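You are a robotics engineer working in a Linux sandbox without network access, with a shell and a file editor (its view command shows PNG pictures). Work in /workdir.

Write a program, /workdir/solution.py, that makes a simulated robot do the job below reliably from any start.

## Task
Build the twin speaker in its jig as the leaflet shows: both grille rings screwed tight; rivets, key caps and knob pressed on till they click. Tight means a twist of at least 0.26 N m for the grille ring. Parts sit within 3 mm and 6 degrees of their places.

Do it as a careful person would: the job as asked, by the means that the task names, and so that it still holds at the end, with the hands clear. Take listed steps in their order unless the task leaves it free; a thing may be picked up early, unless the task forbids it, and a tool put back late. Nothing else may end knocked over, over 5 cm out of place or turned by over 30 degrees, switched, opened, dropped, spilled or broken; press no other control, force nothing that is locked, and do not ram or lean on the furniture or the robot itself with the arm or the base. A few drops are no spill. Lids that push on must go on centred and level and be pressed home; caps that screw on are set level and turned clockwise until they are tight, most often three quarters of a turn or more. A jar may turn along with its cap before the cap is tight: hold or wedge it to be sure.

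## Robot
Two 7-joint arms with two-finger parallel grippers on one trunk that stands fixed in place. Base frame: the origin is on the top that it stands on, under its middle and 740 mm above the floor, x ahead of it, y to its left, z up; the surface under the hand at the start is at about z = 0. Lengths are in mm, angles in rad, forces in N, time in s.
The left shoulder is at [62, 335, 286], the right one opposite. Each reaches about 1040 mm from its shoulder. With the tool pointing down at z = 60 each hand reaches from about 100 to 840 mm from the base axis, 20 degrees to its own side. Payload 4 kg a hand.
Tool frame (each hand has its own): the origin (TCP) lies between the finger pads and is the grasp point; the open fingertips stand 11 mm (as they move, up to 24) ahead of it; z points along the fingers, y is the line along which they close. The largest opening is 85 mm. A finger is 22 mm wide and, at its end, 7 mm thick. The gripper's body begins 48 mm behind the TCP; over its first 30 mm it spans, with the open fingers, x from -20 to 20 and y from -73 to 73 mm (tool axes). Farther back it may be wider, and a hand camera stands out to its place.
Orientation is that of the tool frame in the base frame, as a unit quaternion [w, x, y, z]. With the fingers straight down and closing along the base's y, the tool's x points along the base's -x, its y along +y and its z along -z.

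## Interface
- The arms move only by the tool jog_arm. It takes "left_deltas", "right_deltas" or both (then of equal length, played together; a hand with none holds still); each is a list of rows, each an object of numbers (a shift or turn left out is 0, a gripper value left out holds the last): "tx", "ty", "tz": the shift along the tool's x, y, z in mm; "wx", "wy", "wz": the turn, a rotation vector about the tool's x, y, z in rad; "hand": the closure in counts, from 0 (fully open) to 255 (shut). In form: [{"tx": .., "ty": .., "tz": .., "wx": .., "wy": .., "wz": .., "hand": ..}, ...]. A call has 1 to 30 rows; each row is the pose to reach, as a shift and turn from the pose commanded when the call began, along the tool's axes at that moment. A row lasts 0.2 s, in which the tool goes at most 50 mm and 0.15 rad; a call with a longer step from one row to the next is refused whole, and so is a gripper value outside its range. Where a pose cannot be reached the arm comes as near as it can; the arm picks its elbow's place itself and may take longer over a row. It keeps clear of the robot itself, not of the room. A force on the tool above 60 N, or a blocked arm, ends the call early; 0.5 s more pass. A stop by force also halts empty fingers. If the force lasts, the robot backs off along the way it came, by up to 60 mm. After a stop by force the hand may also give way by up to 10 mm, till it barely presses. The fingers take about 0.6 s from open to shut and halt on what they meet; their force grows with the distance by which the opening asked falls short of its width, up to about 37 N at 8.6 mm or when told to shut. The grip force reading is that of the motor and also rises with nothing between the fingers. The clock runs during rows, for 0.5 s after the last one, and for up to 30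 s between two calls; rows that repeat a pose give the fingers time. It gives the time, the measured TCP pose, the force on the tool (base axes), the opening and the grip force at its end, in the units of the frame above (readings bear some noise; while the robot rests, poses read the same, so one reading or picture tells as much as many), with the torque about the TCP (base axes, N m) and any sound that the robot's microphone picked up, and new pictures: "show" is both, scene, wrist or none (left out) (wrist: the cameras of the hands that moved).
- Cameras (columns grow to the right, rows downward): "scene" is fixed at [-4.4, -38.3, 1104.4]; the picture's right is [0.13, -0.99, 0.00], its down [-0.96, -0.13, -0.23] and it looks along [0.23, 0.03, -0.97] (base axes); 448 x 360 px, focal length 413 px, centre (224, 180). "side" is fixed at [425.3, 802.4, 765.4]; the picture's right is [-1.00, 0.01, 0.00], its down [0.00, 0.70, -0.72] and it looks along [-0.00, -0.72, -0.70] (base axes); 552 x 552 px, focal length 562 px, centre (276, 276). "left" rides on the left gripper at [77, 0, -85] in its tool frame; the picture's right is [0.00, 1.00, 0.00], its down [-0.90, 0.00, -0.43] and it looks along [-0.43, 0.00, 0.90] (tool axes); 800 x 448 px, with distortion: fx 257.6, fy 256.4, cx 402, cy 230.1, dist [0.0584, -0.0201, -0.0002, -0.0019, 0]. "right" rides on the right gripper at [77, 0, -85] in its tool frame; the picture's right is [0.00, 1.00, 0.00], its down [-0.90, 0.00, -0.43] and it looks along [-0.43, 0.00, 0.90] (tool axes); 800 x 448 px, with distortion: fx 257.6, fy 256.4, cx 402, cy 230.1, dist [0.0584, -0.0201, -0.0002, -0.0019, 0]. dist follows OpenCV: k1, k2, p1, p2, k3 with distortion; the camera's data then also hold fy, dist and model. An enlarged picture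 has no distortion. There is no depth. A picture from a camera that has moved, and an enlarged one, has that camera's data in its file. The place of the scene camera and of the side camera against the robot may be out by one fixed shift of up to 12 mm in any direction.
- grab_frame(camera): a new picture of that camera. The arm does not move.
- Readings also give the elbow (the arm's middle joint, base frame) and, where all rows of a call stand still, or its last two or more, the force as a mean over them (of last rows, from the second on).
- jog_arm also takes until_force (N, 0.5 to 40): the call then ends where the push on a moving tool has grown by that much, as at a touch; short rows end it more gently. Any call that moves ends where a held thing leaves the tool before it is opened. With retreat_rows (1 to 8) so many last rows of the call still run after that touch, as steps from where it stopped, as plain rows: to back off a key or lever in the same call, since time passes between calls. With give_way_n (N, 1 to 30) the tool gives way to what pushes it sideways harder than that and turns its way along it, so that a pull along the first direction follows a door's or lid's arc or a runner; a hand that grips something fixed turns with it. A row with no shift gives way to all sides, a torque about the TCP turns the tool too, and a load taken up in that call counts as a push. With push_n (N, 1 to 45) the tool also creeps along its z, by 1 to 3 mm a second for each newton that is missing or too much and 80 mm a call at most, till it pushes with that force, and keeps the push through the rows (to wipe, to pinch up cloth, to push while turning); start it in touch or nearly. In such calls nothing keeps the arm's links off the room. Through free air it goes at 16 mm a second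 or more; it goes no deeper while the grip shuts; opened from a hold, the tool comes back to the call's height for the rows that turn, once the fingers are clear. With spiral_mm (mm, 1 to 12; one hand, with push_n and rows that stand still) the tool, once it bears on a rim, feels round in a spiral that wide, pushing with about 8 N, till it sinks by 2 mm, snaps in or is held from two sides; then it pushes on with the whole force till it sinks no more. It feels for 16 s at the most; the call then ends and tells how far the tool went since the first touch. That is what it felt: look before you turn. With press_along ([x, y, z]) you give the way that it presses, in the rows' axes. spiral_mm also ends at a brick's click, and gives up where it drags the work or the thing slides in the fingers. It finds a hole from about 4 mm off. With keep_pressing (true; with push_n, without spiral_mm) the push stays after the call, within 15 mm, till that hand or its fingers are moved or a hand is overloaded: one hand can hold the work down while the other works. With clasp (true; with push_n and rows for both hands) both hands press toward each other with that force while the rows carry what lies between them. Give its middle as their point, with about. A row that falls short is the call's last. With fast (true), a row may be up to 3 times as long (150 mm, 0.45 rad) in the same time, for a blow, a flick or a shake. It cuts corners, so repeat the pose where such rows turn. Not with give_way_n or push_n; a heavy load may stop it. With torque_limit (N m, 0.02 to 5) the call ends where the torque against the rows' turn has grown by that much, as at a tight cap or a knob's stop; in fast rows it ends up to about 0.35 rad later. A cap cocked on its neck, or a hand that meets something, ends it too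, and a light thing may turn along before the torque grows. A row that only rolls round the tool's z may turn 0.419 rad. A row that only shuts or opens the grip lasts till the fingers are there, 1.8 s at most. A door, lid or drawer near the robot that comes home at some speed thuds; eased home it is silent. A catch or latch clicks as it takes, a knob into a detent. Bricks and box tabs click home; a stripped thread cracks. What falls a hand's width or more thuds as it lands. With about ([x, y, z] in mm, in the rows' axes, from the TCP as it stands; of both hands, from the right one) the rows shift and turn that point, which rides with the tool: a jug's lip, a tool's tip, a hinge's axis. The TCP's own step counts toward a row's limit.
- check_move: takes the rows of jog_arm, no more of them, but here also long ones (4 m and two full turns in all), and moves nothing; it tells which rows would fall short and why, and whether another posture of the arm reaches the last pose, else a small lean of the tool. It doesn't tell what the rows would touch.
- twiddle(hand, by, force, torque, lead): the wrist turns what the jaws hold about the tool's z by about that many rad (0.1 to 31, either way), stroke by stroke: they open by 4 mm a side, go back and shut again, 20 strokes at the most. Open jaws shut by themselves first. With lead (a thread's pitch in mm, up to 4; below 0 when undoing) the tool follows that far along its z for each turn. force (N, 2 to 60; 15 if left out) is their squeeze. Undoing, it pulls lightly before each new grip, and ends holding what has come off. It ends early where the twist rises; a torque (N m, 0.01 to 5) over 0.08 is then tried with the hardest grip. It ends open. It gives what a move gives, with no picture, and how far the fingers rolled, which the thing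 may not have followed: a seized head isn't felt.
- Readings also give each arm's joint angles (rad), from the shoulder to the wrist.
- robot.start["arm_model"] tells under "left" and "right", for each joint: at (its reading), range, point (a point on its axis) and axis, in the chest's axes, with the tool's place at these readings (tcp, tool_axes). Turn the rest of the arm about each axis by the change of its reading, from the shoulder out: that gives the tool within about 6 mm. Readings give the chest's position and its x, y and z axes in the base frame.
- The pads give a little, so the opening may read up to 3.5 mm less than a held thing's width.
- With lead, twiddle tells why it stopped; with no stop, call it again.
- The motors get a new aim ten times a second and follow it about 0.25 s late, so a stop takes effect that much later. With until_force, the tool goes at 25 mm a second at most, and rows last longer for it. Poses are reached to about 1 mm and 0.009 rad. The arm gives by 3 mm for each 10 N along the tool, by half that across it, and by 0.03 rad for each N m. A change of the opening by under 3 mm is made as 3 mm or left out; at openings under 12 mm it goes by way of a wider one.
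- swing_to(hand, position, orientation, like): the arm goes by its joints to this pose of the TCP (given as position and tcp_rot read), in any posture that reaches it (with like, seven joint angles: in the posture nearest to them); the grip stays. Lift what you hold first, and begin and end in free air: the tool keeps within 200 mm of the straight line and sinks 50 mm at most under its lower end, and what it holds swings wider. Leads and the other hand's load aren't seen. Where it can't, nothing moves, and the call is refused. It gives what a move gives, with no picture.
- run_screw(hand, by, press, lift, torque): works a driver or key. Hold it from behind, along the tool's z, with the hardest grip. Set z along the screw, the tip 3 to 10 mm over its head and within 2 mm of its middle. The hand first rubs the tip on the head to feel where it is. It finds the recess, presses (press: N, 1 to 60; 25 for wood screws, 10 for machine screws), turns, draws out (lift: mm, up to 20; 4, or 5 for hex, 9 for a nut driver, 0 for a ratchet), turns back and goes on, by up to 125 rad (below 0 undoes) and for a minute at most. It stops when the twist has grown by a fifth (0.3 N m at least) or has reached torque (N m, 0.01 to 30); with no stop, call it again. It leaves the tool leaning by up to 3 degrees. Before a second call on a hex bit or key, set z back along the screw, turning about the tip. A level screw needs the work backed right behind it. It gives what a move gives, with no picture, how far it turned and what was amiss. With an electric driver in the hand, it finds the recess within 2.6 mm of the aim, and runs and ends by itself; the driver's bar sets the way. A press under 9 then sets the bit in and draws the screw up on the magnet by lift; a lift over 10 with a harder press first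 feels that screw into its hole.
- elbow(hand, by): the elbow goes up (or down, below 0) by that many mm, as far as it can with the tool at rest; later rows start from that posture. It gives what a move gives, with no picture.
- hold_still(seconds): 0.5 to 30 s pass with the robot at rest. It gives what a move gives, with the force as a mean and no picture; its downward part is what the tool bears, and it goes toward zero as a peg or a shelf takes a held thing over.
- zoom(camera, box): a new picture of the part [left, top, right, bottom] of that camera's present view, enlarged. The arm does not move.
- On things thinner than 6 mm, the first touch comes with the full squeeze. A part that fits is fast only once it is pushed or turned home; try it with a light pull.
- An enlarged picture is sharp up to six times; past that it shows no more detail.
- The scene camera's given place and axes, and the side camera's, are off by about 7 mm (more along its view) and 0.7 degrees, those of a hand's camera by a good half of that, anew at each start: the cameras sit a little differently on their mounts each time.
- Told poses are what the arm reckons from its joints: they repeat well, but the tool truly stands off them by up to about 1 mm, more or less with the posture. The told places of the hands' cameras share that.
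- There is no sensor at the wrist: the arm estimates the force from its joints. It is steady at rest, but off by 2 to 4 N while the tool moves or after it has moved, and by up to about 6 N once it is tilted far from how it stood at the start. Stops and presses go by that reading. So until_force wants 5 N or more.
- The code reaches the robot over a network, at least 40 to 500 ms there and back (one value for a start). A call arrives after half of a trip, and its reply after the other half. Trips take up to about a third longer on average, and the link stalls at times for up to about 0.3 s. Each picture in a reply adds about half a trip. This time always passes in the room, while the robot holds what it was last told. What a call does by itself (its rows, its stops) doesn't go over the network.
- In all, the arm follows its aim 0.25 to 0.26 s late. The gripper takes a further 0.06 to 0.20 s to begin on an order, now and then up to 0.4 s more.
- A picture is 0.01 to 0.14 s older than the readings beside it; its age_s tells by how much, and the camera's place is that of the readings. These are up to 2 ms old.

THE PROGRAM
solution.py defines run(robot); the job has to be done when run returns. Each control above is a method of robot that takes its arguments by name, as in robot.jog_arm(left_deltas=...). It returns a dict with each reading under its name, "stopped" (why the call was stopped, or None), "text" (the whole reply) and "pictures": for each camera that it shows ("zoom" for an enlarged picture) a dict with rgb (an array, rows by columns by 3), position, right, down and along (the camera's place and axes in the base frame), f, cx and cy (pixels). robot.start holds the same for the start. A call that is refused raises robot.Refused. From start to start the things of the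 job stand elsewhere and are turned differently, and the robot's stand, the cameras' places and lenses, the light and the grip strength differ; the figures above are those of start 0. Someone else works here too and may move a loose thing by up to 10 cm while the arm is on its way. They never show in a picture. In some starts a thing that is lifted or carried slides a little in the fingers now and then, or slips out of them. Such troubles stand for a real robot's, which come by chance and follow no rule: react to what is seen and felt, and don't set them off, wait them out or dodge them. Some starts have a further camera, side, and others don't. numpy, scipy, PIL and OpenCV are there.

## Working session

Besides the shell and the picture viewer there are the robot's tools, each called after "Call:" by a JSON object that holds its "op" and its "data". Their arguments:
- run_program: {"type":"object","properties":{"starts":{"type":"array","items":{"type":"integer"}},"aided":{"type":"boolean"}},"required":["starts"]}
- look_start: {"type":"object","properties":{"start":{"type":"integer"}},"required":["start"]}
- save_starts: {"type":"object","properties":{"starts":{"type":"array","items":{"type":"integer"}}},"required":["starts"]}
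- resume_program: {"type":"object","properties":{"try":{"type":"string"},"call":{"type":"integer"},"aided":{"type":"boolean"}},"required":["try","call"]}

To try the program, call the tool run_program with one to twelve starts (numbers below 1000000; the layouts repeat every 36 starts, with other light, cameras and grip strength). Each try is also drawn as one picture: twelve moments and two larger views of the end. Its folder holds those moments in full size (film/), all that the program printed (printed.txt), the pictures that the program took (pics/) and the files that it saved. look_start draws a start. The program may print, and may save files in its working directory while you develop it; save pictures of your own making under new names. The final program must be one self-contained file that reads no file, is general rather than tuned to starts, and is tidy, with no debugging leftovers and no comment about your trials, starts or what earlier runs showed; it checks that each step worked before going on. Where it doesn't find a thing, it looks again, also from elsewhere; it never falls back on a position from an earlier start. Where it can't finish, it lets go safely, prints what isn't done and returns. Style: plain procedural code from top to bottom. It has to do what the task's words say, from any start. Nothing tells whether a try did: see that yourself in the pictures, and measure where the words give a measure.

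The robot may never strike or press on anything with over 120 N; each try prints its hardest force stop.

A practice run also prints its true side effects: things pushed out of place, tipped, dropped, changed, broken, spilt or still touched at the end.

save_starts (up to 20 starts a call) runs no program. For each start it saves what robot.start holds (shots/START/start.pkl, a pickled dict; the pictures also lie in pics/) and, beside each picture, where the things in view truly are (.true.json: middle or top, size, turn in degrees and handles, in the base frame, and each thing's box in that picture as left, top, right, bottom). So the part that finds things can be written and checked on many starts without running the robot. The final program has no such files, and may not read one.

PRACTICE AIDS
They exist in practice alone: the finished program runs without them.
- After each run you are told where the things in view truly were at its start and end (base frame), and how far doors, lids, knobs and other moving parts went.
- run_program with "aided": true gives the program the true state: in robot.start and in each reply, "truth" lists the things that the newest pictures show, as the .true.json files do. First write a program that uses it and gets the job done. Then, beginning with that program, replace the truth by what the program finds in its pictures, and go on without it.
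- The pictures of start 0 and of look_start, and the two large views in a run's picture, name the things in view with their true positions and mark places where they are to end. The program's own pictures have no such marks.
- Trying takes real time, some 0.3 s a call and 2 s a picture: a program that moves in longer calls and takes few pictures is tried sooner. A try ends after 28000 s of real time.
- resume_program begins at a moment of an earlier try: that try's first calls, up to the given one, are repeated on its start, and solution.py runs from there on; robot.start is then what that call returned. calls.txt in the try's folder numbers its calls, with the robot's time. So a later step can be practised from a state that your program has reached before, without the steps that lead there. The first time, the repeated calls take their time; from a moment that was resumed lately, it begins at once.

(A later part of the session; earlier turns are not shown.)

```bash
cd /workdir && cat src/a_core.py src/b_parts.py
```

```text
from itertools import chain, islice, product

import cv2
import numpy as np
from scipy.optimize import least_squares
from scipy.spatial import ConvexHull
from scipy.spatial.transform import Rotation

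# ---------------------------------------------------------------- poses
# A pose is a 4 x 4 matrix; lengths are in mm.

X, Y, Z = np.eye(3)


def pose_of(rotation=None, position=(0, 0, 0)):
    pose = np.eye(4)
    if rotation is not None:
        pose[:3, :3] = rotation
    pose[:3, 3] = position
    return pose


def shift(x, y, z):
    return pose_of(None, (x, y, z))


def turn(vector):
    return pose_of(Rotation.from_rotvec(vector).as_matrix())


def flat_pose(x, y, z, yaw):
    return shift(x, y, z) @ turn(Z * yaw)


def inverse(pose):
    return pose_of(pose[:3, :3].T, -pose[:3, :3].T @ pose[:3, 3])


def apply(pose, points):
    return np.asarray(points, float) @ pose[:3, :3].T + pose[:3, 3]


def rotvec(pose):
    return Rotation.from_matrix(pose[:3, :3]).as_rotvec()


def yaw_of(pose):
    return np.arctan2(pose[1, 0], pose[0, 0])


def tilt_of(pose):
    return np.arccos(np.clip(pose[2, 2], -1, 1))


def wrap(angle, period=2 * np.pi):
    return (angle + period / 2) % period - period / 2


def unit(vector):
    return vector / np.maximum(np.linalg.norm(vector, axis=-1, keepdims=True), 1e-9)


def nudged(pose, twist):
    """The pose shifted and turned along its own axes."""
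    return pose @ shift(*twist[:3]) @ turn(twist[3:])


# ---------------------------------------------------------------- shapes
# A shape is a set of convex solids, with outlines drawn on them.

def circle(radius, z, x=0.0, y=0.0, count=40):
    angles = np.arange(count) * 2 * np.pi / count
    return np.stack([x + radius * np.cos(angles), y + radius * np.sin(angles), np.full(count, float(z))], 1)


def rectangle(half_x, half_y, z, x=0.0, y=0.0):
    return np.array([[x + half_x * i, y + half_y * j, z] for i, j in ((1, 1), (-1, 1), (-1, -1), (1, -1))], float)


def lathe(profile, x=0.0, y=0.0, count=40):
    return np.vstack([circle(radius, z, x, y, count) for radius, z in profile])


def block(half_x, half_y, bottom, top, x=0.0, y=0.0):
    return np.vstack([rectangle(half_x, half_y, bottom, x, y), rectangle(half_x, half_y, top, x, y)])


def rounded_block(half_x, half_y, bottom, top, radius):
    ball = np.vstack([circle(np.cos(a), np.sin(a), count=12) for a in np.linspace(-1.45, 1.45, 7)]) * radius
    corners = block(half_x - radius, half_y - radius, bottom + radius, top - radius)
    middle = corners.mean(0)
    return np.vstack([c + ball[np.all(ball * (c - middle) > -1e-6, 1)] for c in corners])


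def shape_of(solids, loops=(), lines=()):
    """Solids are point sets, loops closed outlines, lines single edges."""
    points, bodies, edges, first = [], [], [], 0
    for cloud in solids:
        planes = np.unique(np.round(ConvexHull(cloud).equations, 4), axis=0)
        bodies.append((first + np.arange(len(cloud)), planes))
        points.append(cloud)
        first += len(cloud)
    for outline, closed in [(loop, True) for loop in loops] + [(line, False) for line in lines]:
        index = first + np.arange(len(outline))
        pairs = np.stack([index, np.roll(index, -1)], 1)
        edges.append(pairs if closed else pairs[:-1])
        points.append(np.asarray(outline, float))
        first += len(outline)
    return {"points": np.vstack(points), "bodies": bodies, "edges": edges}


def joined(pieces):
    """One shape made of (shape, pose) pairs."""
    whole, first = {"points": np.vstack([apply(pose, shape["points"]) for shape, pose in pieces]), "bodies": [], "edges": []}, 0
    for shape, pose in pieces:
        whole["bodies"] += [(index + first, planes @ inverse(pose)) for index, planes in shape["bodies"]]
        whole["edges"] += [pairs + first for pairs in shape["edges"]]
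        first += len(shape["points"])
    return whole


# ---------------------------------------------------------------- pictures

def project(view, points):
    local = apply(inverse(view["pose"]), points)
    depth = np.maximum(local[..., 2], 1.0)
    x, y = local[..., 0] / depth, local[..., 1] / depth
    if view["dist"] is not None:
        k1, k2, p1, p2, _ = view["dist"]
        r2 = np.minimum(x * x + y * y, 4.0)
        gain = 1 + k1 * r2 + k2 * r2 * r2
        x, y = x * gain + 2 * p1 * x * y + p2 * (r2 + 2 * x * x), y * gain + p1 * (r2 + 2 * y * y) + 2 * p2 * x * y
    return np.stack([view["cx"] + view["f"] * x, view["cy"] + view["fy"] * y], -1)


def sample(image, pixels):
    grid = np.asarray(pixels, np.float32)
    flat = grid.reshape(-1, 2)
    padded = np.vstack([flat, np.zeros((-len(flat) % 256, 2), np.float32)]).reshape(-1, 256, 2)
    values = cv2.remap(image, padded, None, cv2.INTER_LINEAR, borderMode=cv2.BORDER_REPLICATE)
    return values.reshape((-1,) + image.shape[2:])[:len(flat)].reshape(grid.shape[:-1] + image.shape[2:])


def in_picture(view, pixels, margin=3):
    height, width = view["rgb"].shape[:2]
    return np.all((pixels > margin) & (pixels < [width - 1 - margin, height - 1 - margin]), -1)


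def gradients(view):
    """Colour gradients in units of the picture's grain."""
    memo = view["memo"]
    if "gradients" not in memo:
        image = cv2.GaussianBlur(np.sqrt(view["rgb"].astype(np.float32) + 8), (0, 0), 1.2)
        across, down = cv2.Sobel(image, cv2.CV_32F, 1, 0), cv2.Sobel(image, cv2.CV_32F, 0, 1)
        grain = max(np.percentile(np.sqrt((across ** 2 + down ** 2).sum(2)), 40), 0.06)
        memo["gradients"] = across / grain, down / grain
    return memo["gradients"]


def edge_strength(across, down, normals):
    """How clearly, from 0 to 1, an edge with these normals shows."""
    nx, ny = normals[..., :1], normals[..., 1:]
    square = ((across * nx + down * ny) ** 2).sum(-1) - 2 * ((across * ny - down * nx) ** 2).sum(-1)
    return np.sqrt(np.maximum(square, 0))


def hidden(shape, points, eye, slack=0.25):
    """Which points (in the shape's frame) lie behind one of its solids, seen from the eye."""
    covered = np.zeros(len(points), bool)
    rays = eye - points
    squares = (rays ** 2).sum(1)
    for index, planes in shape["bodies"]:
        cloud = shape["points"][index]
        middle = (cloud.min(0) + cloud.max(0)) / 2
        reach = np.linalg.norm(cloud - middle, axis=1).max() + max(-slack, 0)
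        along = np.clip(((middle - points) * rays).sum(1) / squares, 0, 1)
        near = np.flatnonzero(~covered & (np.linalg.norm(points + along[:, None] * rays - middle, axis=1) < reach))
        if len(near):
            outside = points[near] @ planes[:, :3].T + planes[:, 3] + slack
            rate = rays[near] @ planes[:, :3].T
            rate[np.abs(rate) < 1e-9] = 1e-9
            crossing = -outside / rate
            enter = np.where(rate < 0, crossing, 0).max(1)
            leave = np.where(rate > 0, crossing, 1).min(1)
            covered[near] = np.maximum(enter, 0) < leave
    return covered


def uncovered(view, points, covers, slack=-1.0):
    """Which points (base frame) show in the picture, past the given (shape, pose) pairs."""
    seen = in_picture(view, project(view, points)) & (apply(inverse(view["pose"]), points)[:, 2] > 20)
    for shape, pose in covers:
        back = inverse(pose)
        seen[seen] = ~hidden(shape, apply(back, points[seen]), apply(back, view["pose"][:3, 3]), slack)
    return seen


def edge_points(shape, pose, view, count=500):
    """Evenly spread points on the edges of a shape that show, with their normals in the picture."""
    pixels = project(view, apply(pose, shape["points"]))
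    edges = list(shape["edges"])
    for index, _ in shape["bodies"]:
        rim = index[cv2.convexHull(pixels[index].astype(np.float32), returnPoints=False)[:, 0]]
        edges.append(np.stack([rim, np.roll(rim, -1)], 1))
    edges = np.vstack(edges)
    steps = pixels[edges[:, 1]] - pixels[edges[:, 0]]
    lengths = np.linalg.norm(steps, axis=1) + 1e-9
    ends = np.cumsum(lengths)
    marks = np.arange(0.5, ends[-1], max(ends[-1] / count, 1.5))
    which = np.searchsorted(ends, marks)
    share = (1 - (ends[which] - marks) / lengths[which])[:, None]
    points = shape["points"][edges[which, 0]] * (1 - share) + shape["points"][edges[which, 1]] * share
    normals = steps[which, ::-1] * [1, -1] / lengths[which, None]
    keep = uncovered(view, apply(pose, points), view["covers"])
    keep[keep] = ~hidden(shape, points[keep], apply(inverse(pose), view["pose"][:3, 3]))
    return points[keep], normals[keep], (edges[which][keep], share[keep])


def nearest_edges(view, pixels, normals, reach):
    """For each point the offset along its normal to the likeliest edge, and that edge's clearness."""
    offsets = np.arange(-np.ceil(reach) - 1, np.ceil(reach) + 1.1, 0.5)
    grid = pixels[:, None] + offsets[None, :, None] * normals[:, None]
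    strength = edge_strength(*(sample(g, grid) for g in gradients(view)), normals[:, None])
    left, middle, right = strength[:, :-2], strength[:, 1:-1], strength[:, 2:]
    clear = np.clip((middle - 1.5) / (middle + 3), 0, 1) * ((middle >= left) & (middle > right))
    best = np.argmax(clear * np.exp(-(offsets[1:-1] / reach) ** 2), 1)
    rows = np.arange(len(best))
    a, b, c = left[rows, best], middle[rows, best], right[rows, best]
    return offsets[1:-1][best] + 0.25 * np.clip((a - c) / np.minimum(a - 2 * b + c, -1e-6), -1, 1), clear[rows, best]


def refine(shape, pose, views, freedom, reaches=(6, 4, 3, 2, 2), count=600):
    """Fit a shape's edges to the pictures. freedom holds the likely error along and about each of its
    axes, 0 for a fixed one. Returns the pose and the share of its edges that were found."""
    free = np.flatnonzero(freedom)
    scale = np.asarray(freedom, float)[free]
    twist = np.zeros(6)
    found = 0.0
    for reach in reaches:
        current = nudged(pose, twist)
        rows, gaps, weights = [], [], []
        for view in views:
            points, normals, _ = edge_points(shape, current, view, count)
            if len(points) < 8:
                continue
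            pixels = project(view, apply(current, points))
            gap, clear = nearest_edges(view, pixels, normals, reach)
            moved = [project(view, apply(nudged(pose, twist + 1e-3 * np.eye(6)[k]), points)) for k in free]
            rows.append(np.stack([((m - pixels) * normals).sum(1) * 1e3 for m in moved], 1) * scale)
            gaps.append(gap)
            weights.append(clear)
        if not rows:
            return pose, 0.0
        rows, gaps, clear = np.vstack(rows), np.concatenate(gaps), np.concatenate(weights)
        step = np.zeros(len(free))
        for _ in range(4):
            weight = 0.1 * clear / (1 + ((gaps - rows @ step) / (0.4 * reach)) ** 2) ** 2
            step = np.linalg.solve(rows.T @ (rows * weight[:, None]) + np.eye(len(free)),
                                   rows.T @ (gaps * weight) - twist[free] / scale)
        twist[free] += step * scale
        found = np.mean((np.abs(gaps - rows @ step) < 2.0) & (clear > 0.15))
    return nudged(pose, twist), found


def edge_maps(view, blur):
    """Pictures of thin edges, one for each of 12 directions, widened by blur pixels."""
    memo = view["memo"]
    if "ridges" not in memo:
        across, down = gradients(view)
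        xx, yy, xy = (across ** 2).sum(2), (down ** 2).sum(2), (across * down).sum(2)
        angle = 0.5 * np.arctan2(2 * xy, xx - yy)
        size = np.sqrt(np.sqrt((xx - yy) ** 2 + 4 * xy ** 2))
        grid = np.stack(np.meshgrid(np.arange(size.shape[1]), np.arange(size.shape[0])), -1).astype(np.float32)
        normal = np.stack([np.cos(angle), np.sin(angle)], -1)
        ahead, behind = (cv2.remap(size, grid + side * normal, None, cv2.INTER_LINEAR) for side in (1, -1))
        memo["ridges"] = np.clip((size - 2) / (size + 3), 0, 1) * ((size >= ahead) & (size >= behind)) * view.get("novelty", 1), angle
    blur = int(max(1, round(blur)))
    if memo.get("blur") != blur:
        ridges, angle = memo["ridges"]
        kernel = cv2.getStructuringElement(cv2.MORPH_ELLIPSE, (2 * blur + 1, 2 * blur + 1))
        memo["blur"], memo["maps"] = blur, np.stack([
            cv2.GaussianBlur(cv2.dilate(ridges * (np.abs(wrap(angle - k * np.pi / 12, np.pi)) < 0.27), kernel), (0, 0), 0.6 * blur)
            for k in range(12)])
    return memo["maps"]


def edge_scores(maps, pixels, normals):
    """For each row of pixels, how well edges with these normals show there."""
    _, height, width = maps.shape
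    spots = (pixels + 0.5).astype(np.int32)
    directions = np.rint(np.arctan2(normals[:, 1], normals[:, 0]) * 12 / np.pi).astype(np.int32) % 12
    index = (directions * height + np.clip(spots[..., 1], 0, height - 1)) * width + np.clip(spots[..., 0], 0, width - 1)
    return maps.ravel()[index].sum(1) / (len(normals) + 4)


def scale_at(view, point):
    """Pixels to the mm at this point."""
    return view["f"] / max(apply(inverse(view["pose"]), point)[2], 20)


def ranked(shape, poses, views, span, step, axes=(X, Y)):
    """Slide each pose along the axes, by up to span, to where the shape's edges fit best.
    Gives (score, pose) pairs, the best first."""
    line = np.arange(-span, span + step / 2, step)
    grid = np.stack(np.meshgrid(*[line] * len(axes)), -1).reshape(-1, len(axes))
    maps = [edge_maps(view, 0.6 * step * scale_at(view, apply(poses[0], shape["points"].mean(0)))) for view in views]
    results = []
    for pose in poses:
        scores = -1e-9 * (grid ** 2).sum(1)
        for view, edges in zip(views, maps):
            points, normals, _ = edge_points(shape, pose, view, 350)
            points = apply(pose, points)
            pixels = project(view, points)
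            slopes = np.stack([project(view, points + axis) - pixels for axis in axes])
            scores += edge_scores(edges, pixels + np.tensordot(grid, slopes, 1), normals) / len(views)
        results.append((scores.max(), shift(*(grid[scores.argmax()] @ np.array(axes))) @ pose))
    return sorted(results, key=lambda result: -result[0])


def search(shape, poses, view, span, step):
    return ranked(shape, poses, [view], span, step)[0][1]


# ---------------------------------------------------------------- the kit
# Each part's frame lies under its middle, with x away from the robot once it is built in.

CORNERS = [(36, 101.1), (-36, 101.1), (-36, -101.1), (36, -101.1)]
POSTS = [(30, 31), (30, -31), (-30, 31), (-30, -31), (-12, -31)]
PINS = [(30, 31), (-12, -31)]
POCKETS = [(0, 68), (0, -68)]
COLLARS = [(0, 66.15), (0, -66.15)]
STEMS = {"red key cap": (-16, 18), "white key cap": (-16, 0), "yellow key cap": (-16, -18)}
SHAFT = (12, 0)
BORES = {"knob": 3.55, **dict.fromkeys(STEMS, 2.65)}
BLOCKS = ("felt pad", "battery pack")
PUSH_FITS = ("push rivet", *STEMS, "knob")
THREAD_PITCH, THREAD_DEPTH, TIGHTENING_TORQUE = 3.0, 4.5, 0.45
WALLS = [(1.8, 114.7, s * 47.9, 0) for s in (1, -1)] + [(49.7, 1.8, 0, s * 112.9) for s in (1, -1)]
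STOPS = [(5.2, 80, s * 55.6, 0) for s in (1, -1)] + [(35, 5.1, 0, s * 120.4) for s in (1, -1)]
RIBS = ([(11.9, 1.1, 0, s * y) for s in (1, -1) for y in (90.5, 45.3, 21.7)]
        + [(1.1, 11.9, s * x, y) for s in (1, -1) for x, y in ((36.5, 0), (25.3, 68), (25.3, -68))])

SHAPES = {
    "housing": shape_of(
        [block(48, 113, 7, 11.9)] + [block(a, b, 6, 53.3, x, y) for a, b, x, y in WALLS]
        + [block(a, b, 12, 15, x, y) for a, b, x, y in RIBS]
        + [lathe([(8.6, 12), (8.6, 47.9)], *at, 32) for at in CORNERS]
        + [lathe([(3.9, 12), (3.9, 35)], *at, 24) for at in POSTS]
        + [lathe([(2.05, 35), (2.05, 40.7), (1.05, 42.2)], *at, 16) for at in PINS],
        [circle(radius, 47.9, *at) for at in CORNERS for radius in (8.6, 3.3)]
        + [circle(3.9, 35, *at, 24) for at in POSTS] + [rectangle(46.1, 111.1, 12)]),
    "felt pad": shape_of([rounded_block(23, 20, 0, 15.9, 3)]),
    "battery pack": shape_of([rounded_block(34, 19, 0, 19.1, 7)]),
    "amplifier board": shape_of(
        [block(37, 37, 0, 1.6), rounded_block(26.9, 26, -0.4, 20.9, 2),
         lathe([(3.05, 20.9), (3.05, 27.4), (1.75, 28.9)], *SHAFT, 16)]
        + [lathe([(2.15, 20.9), (2.15, 25.8), (1.15, 27)], *at, 16) for at in STEMS.values()],
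        [rectangle(37, 37, 1.6), circle(1.75, 28.9, *SHAFT, 16)] + [circle(2.8, 1.6, *at, 20) for at in PINS]
        + [circle(5.1, 21, *at, 24) for at in STEMS.values()]),
    "front panel": shape_of(
        [block(45.35, 110.5, 0, 4.6)] + [lathe([(24.4, 4.6), (24.4, 12.75)], *at) for at in COLLARS],
        [rectangle(45.35, 110.5, 4.6), rectangle(28.6, 27.6, 4.6)] + [circle(4, 4.6, *at, 24) for at in CORNERS]
        + [circle(radius, 12.75, *at) for at in COLLARS for radius in (24.4, 21.4)]),
    "push rivet": shape_of([lathe([(1.8, 0), (3, 1.3), (3, 12)]), lathe([(7, 12), (7, 21.2), (6.5, 22.5), (5.2, 23)])],
                           [circle(7, 12)]),
    "speaker driver": shape_of([lathe([(14.9, 0), (14.9, 12.6)]), lathe([(14.7, 12.6), (20.5, 24.3)]),
                                lathe([(23.85, 24.3), (23.85, 33.3)])], [circle(23.85, 33.3), circle(14.9, 0)]),
    "grille ring": shape_of([lathe([(28.95, 0), (28.95, 18.2), (26, 19.9)])],
                            [circle(28.95, 18.2), circle(23.9, 19.9), circle(25.3, 0)]),
    "knob": shape_of([lathe([(10.8, 0), (10.8, 15.9), (9.65, 17.2)])], [circle(10.8, 15.9), circle(9.65, 17.2), circle(BORES["knob"], 0)]),
    "rack": shape_of([block(16, 70, 0, 15.5)],
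                     [rectangle(16, 70, 15.5)] + [circle(3.6, 15.5, 0, y, 20) for y in (-54, -18, 18, 54)]),
    "jig": shape_of([block(69.3, 139.2, 0, 8.2)] + [block(a, b, 8, 23.5, x, y) for a, b, x, y in STOPS],
                    [rectangle(68.5, 138.4, 8.2)] + [rectangle(a, b, 23.5, x, y) for a, b, x, y in STOPS]
                    + [circle(4.2, 8.5, i * 59.8, j * 131.6, 16) for i in (1, -1) for j in (1, -1)]),
    "leaflet": shape_of([np.vstack([block(3, 211, 0, 2, 3), block(2, 211, 262, 265, 152)]), block(99, 207, 0, 2, 99),
                         np.vstack([block(90, 150, 0, 2, 100), block(2, 150, 190, 200, 120)])]),
    **{cap: shape_of([lathe([(6.55, 0), (6.55, 10.75), (6.2, 11.65), (5.3, 12)])], [circle(BORES[cap], 0)]) for cap in STEMS},
}

# For each kind, in the order of looking for it: its colour, the half sizes and the height of the patch
# that it shows from above, and the turn after which it looks the same (0 for a round one).
LOOKS = {
    "housing": ("teal", 50, 115, 50, np.pi), "front panel": ("light", 45, 110, 4, np.pi), "rack": ("light", 16, 70, 14, np.pi),
    "amplifier board": ("green", 37, 37, 2, 2 * np.pi), "grille ring": ("orange", 29, 29, 16, 0),
    "battery pack": ("blue", 34, 19, 12, np.pi), "speaker driver": ("dark", 24, 24, 28, 0),
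    "felt pad": ("light", 23, 20, 12, np.pi), "red key cap": ("red", 6.7, 6.7, 8, 0), "yellow key cap": ("yellow", 6.7, 6.7, 8, 0),
    "knob": ("grey", 11, 11, 16, 0), "white key cap": ("light", 6.7, 6.7, 11, 0), "push rivet": ("dark", 7, 7, 7, 0),
}

# The share of a part's outline that its colour fills, where it isn't most of it.
COLOUR_SHARES = {"amplifier board": 0.2, "grille ring": 0.25, "front panel": 0.6, "knob": 0.45, "white key cap": 0.55, "felt pad": 0.7}

# Ways to take each part: where (x, y), the turns of the tool, the width there, and the height of the
# fingertips for building it in and for only moving it.
ALONG, ACROSS = (0, np.pi), (np.pi / 2, -np.pi / 2)
GRIPS = {
    "felt pad": [((0, 0), ACROSS, 46, 5.5, 2), ((0, 0), ALONG, 40, 5.5, 2)],
    "battery pack": [((7, 0), ALONG, 38, 5, 2), ((0, 0), ACROSS, 68, 5, 2)],
    "amplifier board": [((2, 0), ALONG, 52, 9.5, 7), ((0, 0), ACROSS, 53.8, 9.5, 7)],
    "front panel": [(COLLARS[0], ALONG, 48.8, 5.6, 5.6)],
    "push rivet": [((0, 0), (0,), 14, 15, 15)], "speaker driver": [((0, 0), (0,), 48, 25.8, 18)],
    "grille ring": [((0, 0), (0,), 58, 9, 3)], "knob": [((0, 0), (0,), 21.9, 4, 2)],
    **dict.fromkeys(STEMS, [((0, 0), (0,), 13.3, 2.5, 1.5)]),
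}

# Parts that can be turned over from hand to hand: the width that the first hand takes, how far up from
# the part's underside its fingers reach, and how far down to it those of the second hand do.
TURNING = {"push rivet": (6, 10.3, 15), "speaker driver": (29.8, 12, 25.8), "grille ring": (58, 8, 11),
           "knob": (21.9, 7, 9.5), **dict.fromkeys(STEMS, (13.3, 4.7, 7))}

# The leaflet's steps: the part, what it goes on, and its place there.
STEPS = ([("felt pad", "housing", shift(*at, 12)) for at in POCKETS]
         + [("battery pack", "housing", shift(0, 0, 12)), ("amplifier board", "housing", shift(0, 0, 35)),
            ("front panel", "housing", shift(0, 0, 48.2))]
         + [("push rivet", "housing", shift(*at, 40.9)) for at in CORNERS]
         + [("speaker driver", "front panel", shift(*at, -11.6)) for at in COLLARS]
         + [("grille ring", "front panel", shift(*at, 10.2)) for at in COLLARS]
         + [(cap, "amplifier board", shift(*at, 21)) for cap, at in STEMS.items()]
         + [("knob", "amplifier board", shift(*SHAFT, 21))])
```

```bash
cd /workdir && cat src/c_motion.py src/d_look.py
```

```text
# ---------------------------------------------------------------- the robot

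HANDS = ("left", "right")
SIDE = {"left": 1, "right": -1}
DOWN = turn(Y * np.pi)
UPPER_ARM, FOREARM, WRIST = 420.9, 314.4, 309.5
MOUNT = pose_of(Rotation.from_matrix([[0, -0.9015, -0.4328], [1, 0, 0], [0, -0.4328, 0.9015]]).as_matrix(), (77, 0, -85))
ROUTE_HEIGHTS = np.array([42, 60, 78, 96, 120, 150, 195, 255, 325])

cell = {}


def other(hand):
    return HANDS[hand == "left"]


def read(hand, name):
    return cell["reading"][f"{hand}_{name}"]


def tool(hand):
    w, x, y, z = read(hand, "tcp_rot")
    return pose_of(Rotation.from_quat([x, y, z, w]).as_matrix(), read(hand, "position"))


def shoulder(hand):
    return cell["shoulder"][hand]


def pointing_down(point, yaw, lean=0.0):
    return flat_pose(*point, yaw) @ turn(Y * lean) @ DOWN


def raised(pose, by):
    return shift(0, 0, by) @ pose


def backed_off(pose, by):
    """A tool pose moved as straight up as the fingers can go past what is between them."""
    return shift(*(by * unit(Z - pose[2, 1] * pose[:3, 1]))) @ pose


def joints_for(hand, pose, spare=0.0):
    """The joint angles for a tool pose with the elbow up. None where a joint has less room left than is to be
    spared, or the arm would brush the camera post."""
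    wrist = apply(pose, -WRIST * Z) - shoulder(hand)
    bend = np.arccos(np.clip((wrist @ wrist - UPPER_ARM ** 2 - FOREARM ** 2) / (2 * UPPER_ARM * FOREARM), -1, 1))
    bearing = np.arctan2(wrist[1], wrist[0])
    slope = np.arctan2(np.hypot(*wrist[:2]), wrist[2]) - np.arctan2(FOREARM * np.sin(bend), UPPER_ARM + FOREARM * np.cos(bend))
    local = (inverse(turn(Z * bearing) @ turn(Y * (slope + bend))) @ pose)[:3, :3]
    twist, nod, roll = np.arctan2(local[1, 2], local[0, 2]), np.arccos(np.clip(local[2, 2], -1, 1)), np.arctan2(-local[2, 1], local[2, 0])
    past_post = max(1.42 + SIDE[hand] * bearing, (420 - np.hypot(*wrist[:2])) / 400)
    if min(bend - 0.45, 2.52 - bend, nod - 0.15, 2 - nod, 2.8 - abs(twist), 2.88 - abs(roll), 2.4 - abs(bearing), past_post / 3) < spare:
        return None
    return np.array([-SIDE[hand] * bearing, slope, 0, bend, SIDE[hand] * twist, nod, SIDE[hand] * roll])


def tool_at(hand, joints):
    pose = shift(*shoulder(hand)) @ turn(Z * -SIDE[hand] * joints[0])
    for length, nod, twist in zip((UPPER_ARM, FOREARM, WRIST), joints[1::2], joints[2::2]):
        pose = pose @ turn(Y * nod) @ flat_pose(0, 0, length, SIDE[hand] * twist)
    return pose @ turn(Z * np.pi)


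def tip_of(width):
    """How far the fingertips stand ahead of the TCP at this opening."""
    return np.sqrt(57.5 ** 2 - (width / 2 - 5.7) ** 2) - 33.1


def counts_of(width):
    return float(np.interp(width, [0, 6, 12.1, 18.2, 34.9, 52.3, 85.2], [255, 240, 220, 200, 150, 100, 0]))


def note(hand, reading, aim=None):
    """Rows count from the pose last commanded, which isn't told: it is reckoned from the moves,
    and held to the mean of the readings."""
    cell["reading"] = reading
    cell["heard"] += str(reading.get("heard", ""))
    error = np.eye(4) if aim is None else inverse(aim) @ tool(hand)
    error = np.r_[error[:3, 3], rotvec(error)]
    if aim is None or reading["stopped"] or np.linalg.norm(error * [1, 1, 1, 120, 120, 120]) > 2.5:
        cell["aim"][hand], cell["samples"][hand] = tool(hand), 0
    else:
        cell["samples"][hand] += 1
        cell["aim"][hand] = nudged(aim, error / min(cell["samples"][hand], 6))
    return reading


def move(hand, pose, width=None, pace=25.0, rests=0, **options):
    """Go straight to a pose at so many mm a row, and stay there for some more rows."""
    step = inverse(cell["aim"][hand]) @ pose
    step = np.r_[step[:3, 3], rotvec(step)]
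    count = min(int(max(np.linalg.norm(step[:3]) / pace, np.linalg.norm(step[3:]) / 0.14)) + 1, 30 - rests)
    rows = [dict(zip(("tx", "ty", "tz", "wx", "wy", "wz"), map(float, step * min(k / count, 1))))
            for k in range(1, count + rests + 1)]
    if width is not None:
        rows = [dict(row, hand=counts_of(width)) for row in rows]
    return note(hand, cell["robot"].jog_arm(**{hand + "_deltas": rows}, **options), None if "push_n" in options else pose)


def set_fingers(hand, width):
    move(hand, cell["aim"][hand], width)
    return read(hand, "width")


def swing(hand, pose):
    x, y, z, w = map(float, Rotation.from_matrix(pose[:3, :3]).as_quat())
    reading = cell["robot"].swing_to(hand=hand, position=pose[:3, 3].tolist(), orientation=[w, x, y, z],
                                     like=joints_for(hand, pose).tolist())
    cell["samples"][hand] = 1
    return note(hand, reading, pose)


# ---------------------------------------------------------------- room to move

def gripper_solids(width):
    """Wrist, cameras, palm, and each finger's links, bone and pad, as pairs of rectangles in the tool's frame."""
    tip, gap = tip_of(width), width / 2
    solids = [block(44, 44, -350, -100), block(32, 46, -125, -75, 70), block(22, 30, -135, -85, -42),
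              block(30, 48, -190, -140, 65), block(38, 38, -100, -78), block(20, 73, -95, -62), block(20, 30, -62, -48)]
    for side in (1, -1):
        solids += [np.vstack([rectangle(20, 36, -62, 0, side * 36), rectangle(20, 16, tip - 48, 0, side * (gap + 16))]),
                   np.vstack([rectangle(20, 16, tip - 48, 0, side * (gap + 16)), rectangle(13, 8, tip - 37, 0, side * (gap + 8))]),
                   np.vstack([rectangle(8, 5, tip - 38, 0, side * (gap + 10)), rectangle(8, 1, tip - 4, 0, side * (gap + 7))]),
                   block(11, 3.4, tip - 38, tip - 4, 0, side * (gap + 3.4)),
                   np.vstack([rectangle(11, 3.4, tip - 4, 0, side * (gap + 3.4)), rectangle(8, 3.4, tip, 0, side * (gap + 3.4))])]
    return solids


def gripper_points(width):
    """Points all over the gripper's surface, closest on the fingers."""
    clouds = []
    for solid in gripper_solids(width):
        corners = solid[[2, 3, 1, 0, 6, 7, 5, 4]].reshape(2, 2, 2, 3)
        spacing = np.interp(solid[:, 2].max(), [-100, -40, 0], [22, 9, 4])
        shares = [np.linspace(0, 1, int(size / spacing) + 2) for size in np.ptp(solid, axis=0)[::-1]]
        cloud = np.einsum("ai,bj,ck,ijkd->abcd", *(np.stack([1 - s, s], 1) for s in shares), corners)
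        skin = np.ones(cloud.shape[:3], bool)
        skin[1:-1, 1:-1, 1:-1] = False
        clouds.append(cloud[skin])
    return np.vstack(clouds)


def robot_pieces():
    """The arms' bases and the camera post between them."""
    base = shape_of([lathe([(48, 0), (48, 200)], count=20), lathe([(62, 200), (62, 345)], count=20)])
    post = shape_of([lathe([(52, 0), (52, 70)], count=20), block(85, 32, 60, 125, -20), block(60, 35, 125, 1000, -25)])
    return [(base, shift(*shoulder(hand)[:2], 0)) for hand in HANDS] + [(post, np.eye(4))]


def pieces_of(things):
    return [(SHAPES[thing["kind"]], thing["pose"]) for thing in things]


def known_pieces(leaving_out=None):
    return cell["room"] + pieces_of(t for t in cell["fixed"] + cell["built"] + cell["loose"] if t is not leaving_out)


def solids_of(pieces):
    """The pieces' convex solids with their bounds."""
    whole = joined(pieces)
    bounds = np.array([[whole["points"][index].min(0), whole["points"][index].max(0)] for index, _ in whole["bodies"]])
    return bounds, [planes for _, planes in whole["bodies"]]


def distances(points, solids, enough):
    """From each point to the nearest solid, as far as it is under enough; below 0 inside one."""
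    bounds, planes = solids
    gaps = np.full(len(points), float(enough))
    for k in np.flatnonzero(np.all((bounds[:, 0] < points.max(0) + enough) & (bounds[:, 1] > points.min(0) - enough), 1)):
        near = np.flatnonzero(np.all((points > bounds[k, 0] - enough) & (points < bounds[k, 1] + enough), 1))
        gaps[near] = np.minimum(gaps[near], (points[near] @ planes[k][:, :3].T + planes[k][:, 3]).max(1))
    return gaps


def clearance(points, solids, enough):
    return distances(points, solids, enough).min()


def filled(shape):
    """A shape's points, with more of them on the lines between the corners of its first solid."""
    corners = shape["points"][shape["bodies"][0][0]]
    corners = corners[::1 + len(corners) // 9]
    return np.vstack([shape["points"][::3]] + [(s * corners + (1 - s) * corners[:, None]).reshape(-1, 3) for s in (0.125, 0.25, 0.375, 0.5)])


def legs(hand, start, end, bulge):
    """The way between two poses as legs, each straight for the joints and hardly sagging. None if out of reach."""
    first, last = joints_for(hand, start, -0.1), joints_for(hand, end)
    if first is None or last is None:
        return None
    way = [tool_at(hand, first + s * (last - first)) for s in np.linspace(0, 1, 2 * int(np.abs(last - first).max() / 0.14) + 3)]
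    off = (start[:3, 3] + end[:3, 3]) / 2 - way[len(way) // 2][:3, 3]
    if off[2] < 20 and np.linalg.norm(off) < bulge:
        return [way[:-1] + [end]]
    middle = shift(*off) @ way[len(way) // 2]
    if joints_for(hand, middle) is None:
        middle = raised(way[len(way) // 2], max(off[2], 0))
    halves = legs(hand, start, middle, bulge), legs(hand, middle, end, bulge)
    return halves[0] + halves[1] if all(halves) else None


def ways(hand, start, end):
    """The ways to try between two poses: direct ones, and one that comes forward round the leaflet's side."""
    yield from filter(None, (legs(hand, start, end, bulge) for bulge in (140, 25)))
    corner = max(start, end, key=lambda pose: pose[0, 3]).copy()
    if "housing" in cell and corner[0, 3] > cell["housing"]["pose"][0, 3] + 160:
        corner[0, 3] = cell["housing"]["pose"][0, 3] + 110
        halves = legs(hand, start, corner, 25), legs(hand, corner, end, 25)
        if all(halves):
            yield halves[0] + halves[1]


def route_to(hand, pose):
    """The lowest clear way to a pose: up, and across in legs to above it. None where there is none."""
    points, held = gripper_points(read(hand, "width"))[::3], cell["held"][hand]
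    solids = solids_of(known_pieces() + [(shape_of(gripper_solids(read(other(hand), "width"))), tool(other(hand)))])
    if held:
        points = np.vstack([points, apply(held["grip"], filled(SHAPES[held["kind"]]))])
    for room, heights in ((20, 6), (9, 6), (20, 9), (9, 9)) if held else ((32, 9), (20, 9), (9, 9)):
        starts, ends = ([raised(end, rise) for rise in np.unique(np.maximum(ROUTE_HEIGHTS[:heights] - apply(end, points)[:, 2].min(), 0))
                         if clearance(apply(raised(end, rise), points), solids, room) >= room] for end in (tool(hand), pose))
        for start, end in sorted(product(starts, ends), key=lambda pair: pair[0][2, 3] ** 2 + pair[1][2, 3] ** 2):
            for route in ways(hand, start, end):
                if all(clearance(apply(step, points), solids, room) >= room for leg in route for step in leg):
                    return route
    return None


def follow(hand, leg):
    """Swing along a leg. While the robot refuses that, as it may close to its own base, jog some of the way."""
    for pose in leg[3:-1:3] + leg[-1:]:
        try:
            return not swing(hand, leg[-1])["stopped"]
        except cell["robot"].Refused:
            if move(hand, pose)["stopped"]:
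                return False
    return True


def travel(hand, pose):
    """Go to a pose by a clear way. Tells whether the hand got there."""
    route = route_to(hand, pose) if joints_for(hand, pose) is not None else None
    if route is None:
        return False
    rise = route[0][0][2, 3] - tool(hand)[2, 3]
    if rise > 2 and move(hand, raised(tool(hand), rise))["stopped"]:
        return False
    if not all(follow(hand, leg) for leg in route):
        return False
    if route[-1][-1][2, 3] > pose[2, 3]:
        move(hand, pose, until_force=14)
    return np.linalg.norm(tool(hand)[:3, 3] - pose[:3, 3]) < 4


def rest_pose(hand):
    return pointing_down(shoulder(hand) * [1, 1, 0] + [340, 130 * SIDE[hand], 345], np.pi)


def park(hand):
    """Go to the rest pose. Where no way is clear, try from a little higher."""
    if np.linalg.norm(tool(hand)[:3, 3] - rest_pose(hand)[:3, 3]) < 10:
        return True
    for _ in range(3):
        if travel(hand, rest_pose(hand)):
            return True
        move(hand, backed_off(tool(hand), 40), pace=10, until_force=14)
    return False


# ---------------------------------------------------------------- the hand cameras

def finger_shape(width):
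    """The finger pads as the hand's camera sees them."""
    tip, angles = tip_of(width), np.linspace(0, np.pi / 2, 6)
    corner = np.stack([6.8 + 4.2 * np.cos(angles), tip - 6 + 6 * np.sin(angles)], 1)
    outline = np.vstack([[[11, tip - 37.4]], corner, (corner * [-1, 1])[::-1], [[-11, tip - 37.4]]])
    solids, lines = [], []
    for side in (1, -1):
        inner, seam, outer = (np.insert(outline, 1, side * (width / 2 + depth), 1) for depth in (0, 1.44, 6.53))
        solids.append(np.vstack([inner, outer]))
        lines += [seam[:7], outer[:7], np.array([seam[0], outer[0]])]
    return shape_of(solids, (), lines)


def view_from(hand, picture):
    return {"hand": hand, "tool": tool(hand), "pose": tool(hand) @ cell["mount"][hand], "rgb": picture["rgb"],
            "f": picture["f"], "fy": picture.get("fy", picture["f"]), "cx": picture["cx"], "cy": picture["cy"],
            "dist": picture.get("dist"), "memo": {}, "covers": [(shape_of(gripper_solids(read(hand, "width"))[6:]), tool(hand))]}


def enlarge(hand, middle, power):
    half = np.array([400, 224]) / np.clip(power, 1, 6)
    middle = np.clip(middle, half, [800, 448] - half)
    box = [float(v) for v in np.r_[middle - half, middle + half]]
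    return view_from(hand, cell["robot"].zoom(camera=hand, box=box)["pictures"]["zoom"])


def reduced(view, scale):
    scale = min(round(16 * scale) / 16, 1)
    rgb = cv2.resize(view["rgb"], None, fx=scale, fy=scale, interpolation=cv2.INTER_AREA)
    return dict(view, rgb=rgb, f=view["f"] * scale, fy=view["fy"] * scale, memo={},
                cx=(view["cx"] + 0.5) * scale - 0.5, cy=(view["cy"] + 0.5) * scale - 0.5)


def look(hand, points, margin, covers=()):
    """An enlarged picture of these points, with a margin in mm round them, at five pixels to the mm at most.
    covers are (shape, pose) pairs that may hide something in it."""
    lens = view_from(hand, cell["lens"][hand])
    around = margin * np.array([X, -X, Y, -Y]) @ lens["pose"][:3, :3].T
    pixels = project(lens, (np.reshape(points, (-1, 1, 3)) + around).reshape(-1, 3))
    low, high = np.clip(pixels.min(0), 0, [800, 448]), np.clip(pixels.max(0), 0, [800, 448])
    view = enlarge(hand, (low + high) / 2, np.min([800, 448] / np.maximum(high - low, 1)))
    view["covers"] += covers
    return reduced(view, 5 * np.linalg.norm(np.reshape(points, (-1, 3)).mean(0) - view["pose"][:3, 3]) / view["f"])


def looking_at(point, distance, yaw, lean=0.0):
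    """The tool pose whose camera sees the point straight along the tool's z."""
    return pointing_down(point, yaw, lean) @ shift(-77, 0, 85 - distance)


def points_of(thing):
    return apply(thing["pose"], SHAPES[thing["kind"]]["points"])


def sighting(shape, poses, view, span, step, freedom):
    """Fit a shape, and give some of its points with the pixels where they show."""
    pose, found = refine(shape, search(shape, poses, view, span, step), [view], freedom, (6, 4, 3, 2, 2))
    points = edge_points(shape, pose, view, 120)[0]
    return {"view": view, "points": points, "pixels": project(view, apply(pose, points)), "found": found}


def solve_mount(housings, fingers, housing):
    """The camera's place on the hand, and the housing's, that explain the good sightings best."""
    housings, fingers = ([s for s in group if s["found"] > 0.88 * max(t["found"] for t in group)] for group in (housings, fingers))

    def errors(x):
        mount, place = nudged(MOUNT, x[:6]), nudged(housing, [*x[6:9], 0, 0, x[9]])
        gaps = [project(dict(s["view"], pose=s["view"]["tool"] @ mount), apply(place, s["points"])) - s["pixels"] for s in housings]
        gaps += [project(dict(s["view"], pose=mount), s["points"]) - s["pixels"] for s in fingers]
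        return np.r_[np.vstack(gaps).ravel(), x[:6] / [2, 2, 2, 0.004, 0.004, 0.004], 3 * place[2, 3]]

    x = least_squares(errors, np.zeros(10), x_scale=[1, 1, 1, 0.01, 0.01, 0.01, 1, 1, 1, 0.01], loss="soft_l1").x
    return nudged(MOUNT, x[:6]), nudged(housing, [*x[6:9], 0, 0, x[9]])


def fit_mount(housing_views, finger_views, housing):
    """Fit the housing and the fingers, coarsely and then finely. Also gives the worst share of edges found."""
    mount, pads = MOUNT, finger_shape(85.2)
    for span, steps in ((20, (-1, 0, 1)), (6, (0,)), (3, (0,))):
        poses = [housing @ flat_pose(0, 0, 6 * i, 0.02 * j) for i in steps for j in steps]
        housings = [sighting(SHAPES["housing"], poses, dict(view, pose=view["tool"] @ mount), span, max(span / 12, 0.75),
                             [4, 4, 4, 0.007, 0.007, 0.01]) for view in housing_views]
        poses = [shift(0, 0, z) for z in np.arange(-4, 5) * span / 10]
        fingers = [sighting(pads, poses, dict(view, pose=mount, covers=[]), span / 2, max(span / 30, 0.3),
                            [2, 2, 2, 0.005, 0.005, 0.01]) for view in finger_views]
        mount, housing = solve_mount(housings, fingers, housing)
        log('calib', np.array([s['found'] for s in housings+fingers]), (inverse(MOUNT)@mount)[:3,3], 1e3*rotvec(inverse(MOUNT)@mount), housing[:3,3], round(1e3*yaw_of(housing),1))  #DBG
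    return mount, housing, min(np.median([s["found"] for s in group]) for group in (housings, fingers))


def calibrate(hand):
    """Learn how the camera sits on the hand, from the housing seen from several sides and from the fingers."""
    housing = cell["housing"]
    toward = housing["pose"][:3, 3] - shoulder(hand)
    housing_views, finger_views = [], []
    for rolls in ((-2.3, -0.9, 0.7, 2.3), (1.5, 0, -1.5)):
        for k, roll in enumerate(rolls):
            pose = looking_at(apply(housing["pose"], 35 * Z), (340, 230)[k % 2], np.arctan2(toward[1], toward[0]) + np.pi + roll)
            if travel(hand, pose @ shift(25, 0, 0)):
                housing_views.append(look(hand, points_of(housing), 15))
                if k % 2 == 0:
                    finger_views.append(look(hand, apply(tool(hand), finger_shape(85.2)["points"]), 4))
        if len(housing_views) >= 3 and finger_views:
            mount, pose, found = fit_mount(housing_views, finger_views, housing["pose"])
            if found > 0.7:
                cell["mount"][hand], housing["pose"] = mount, pose
                return True
    return False
```

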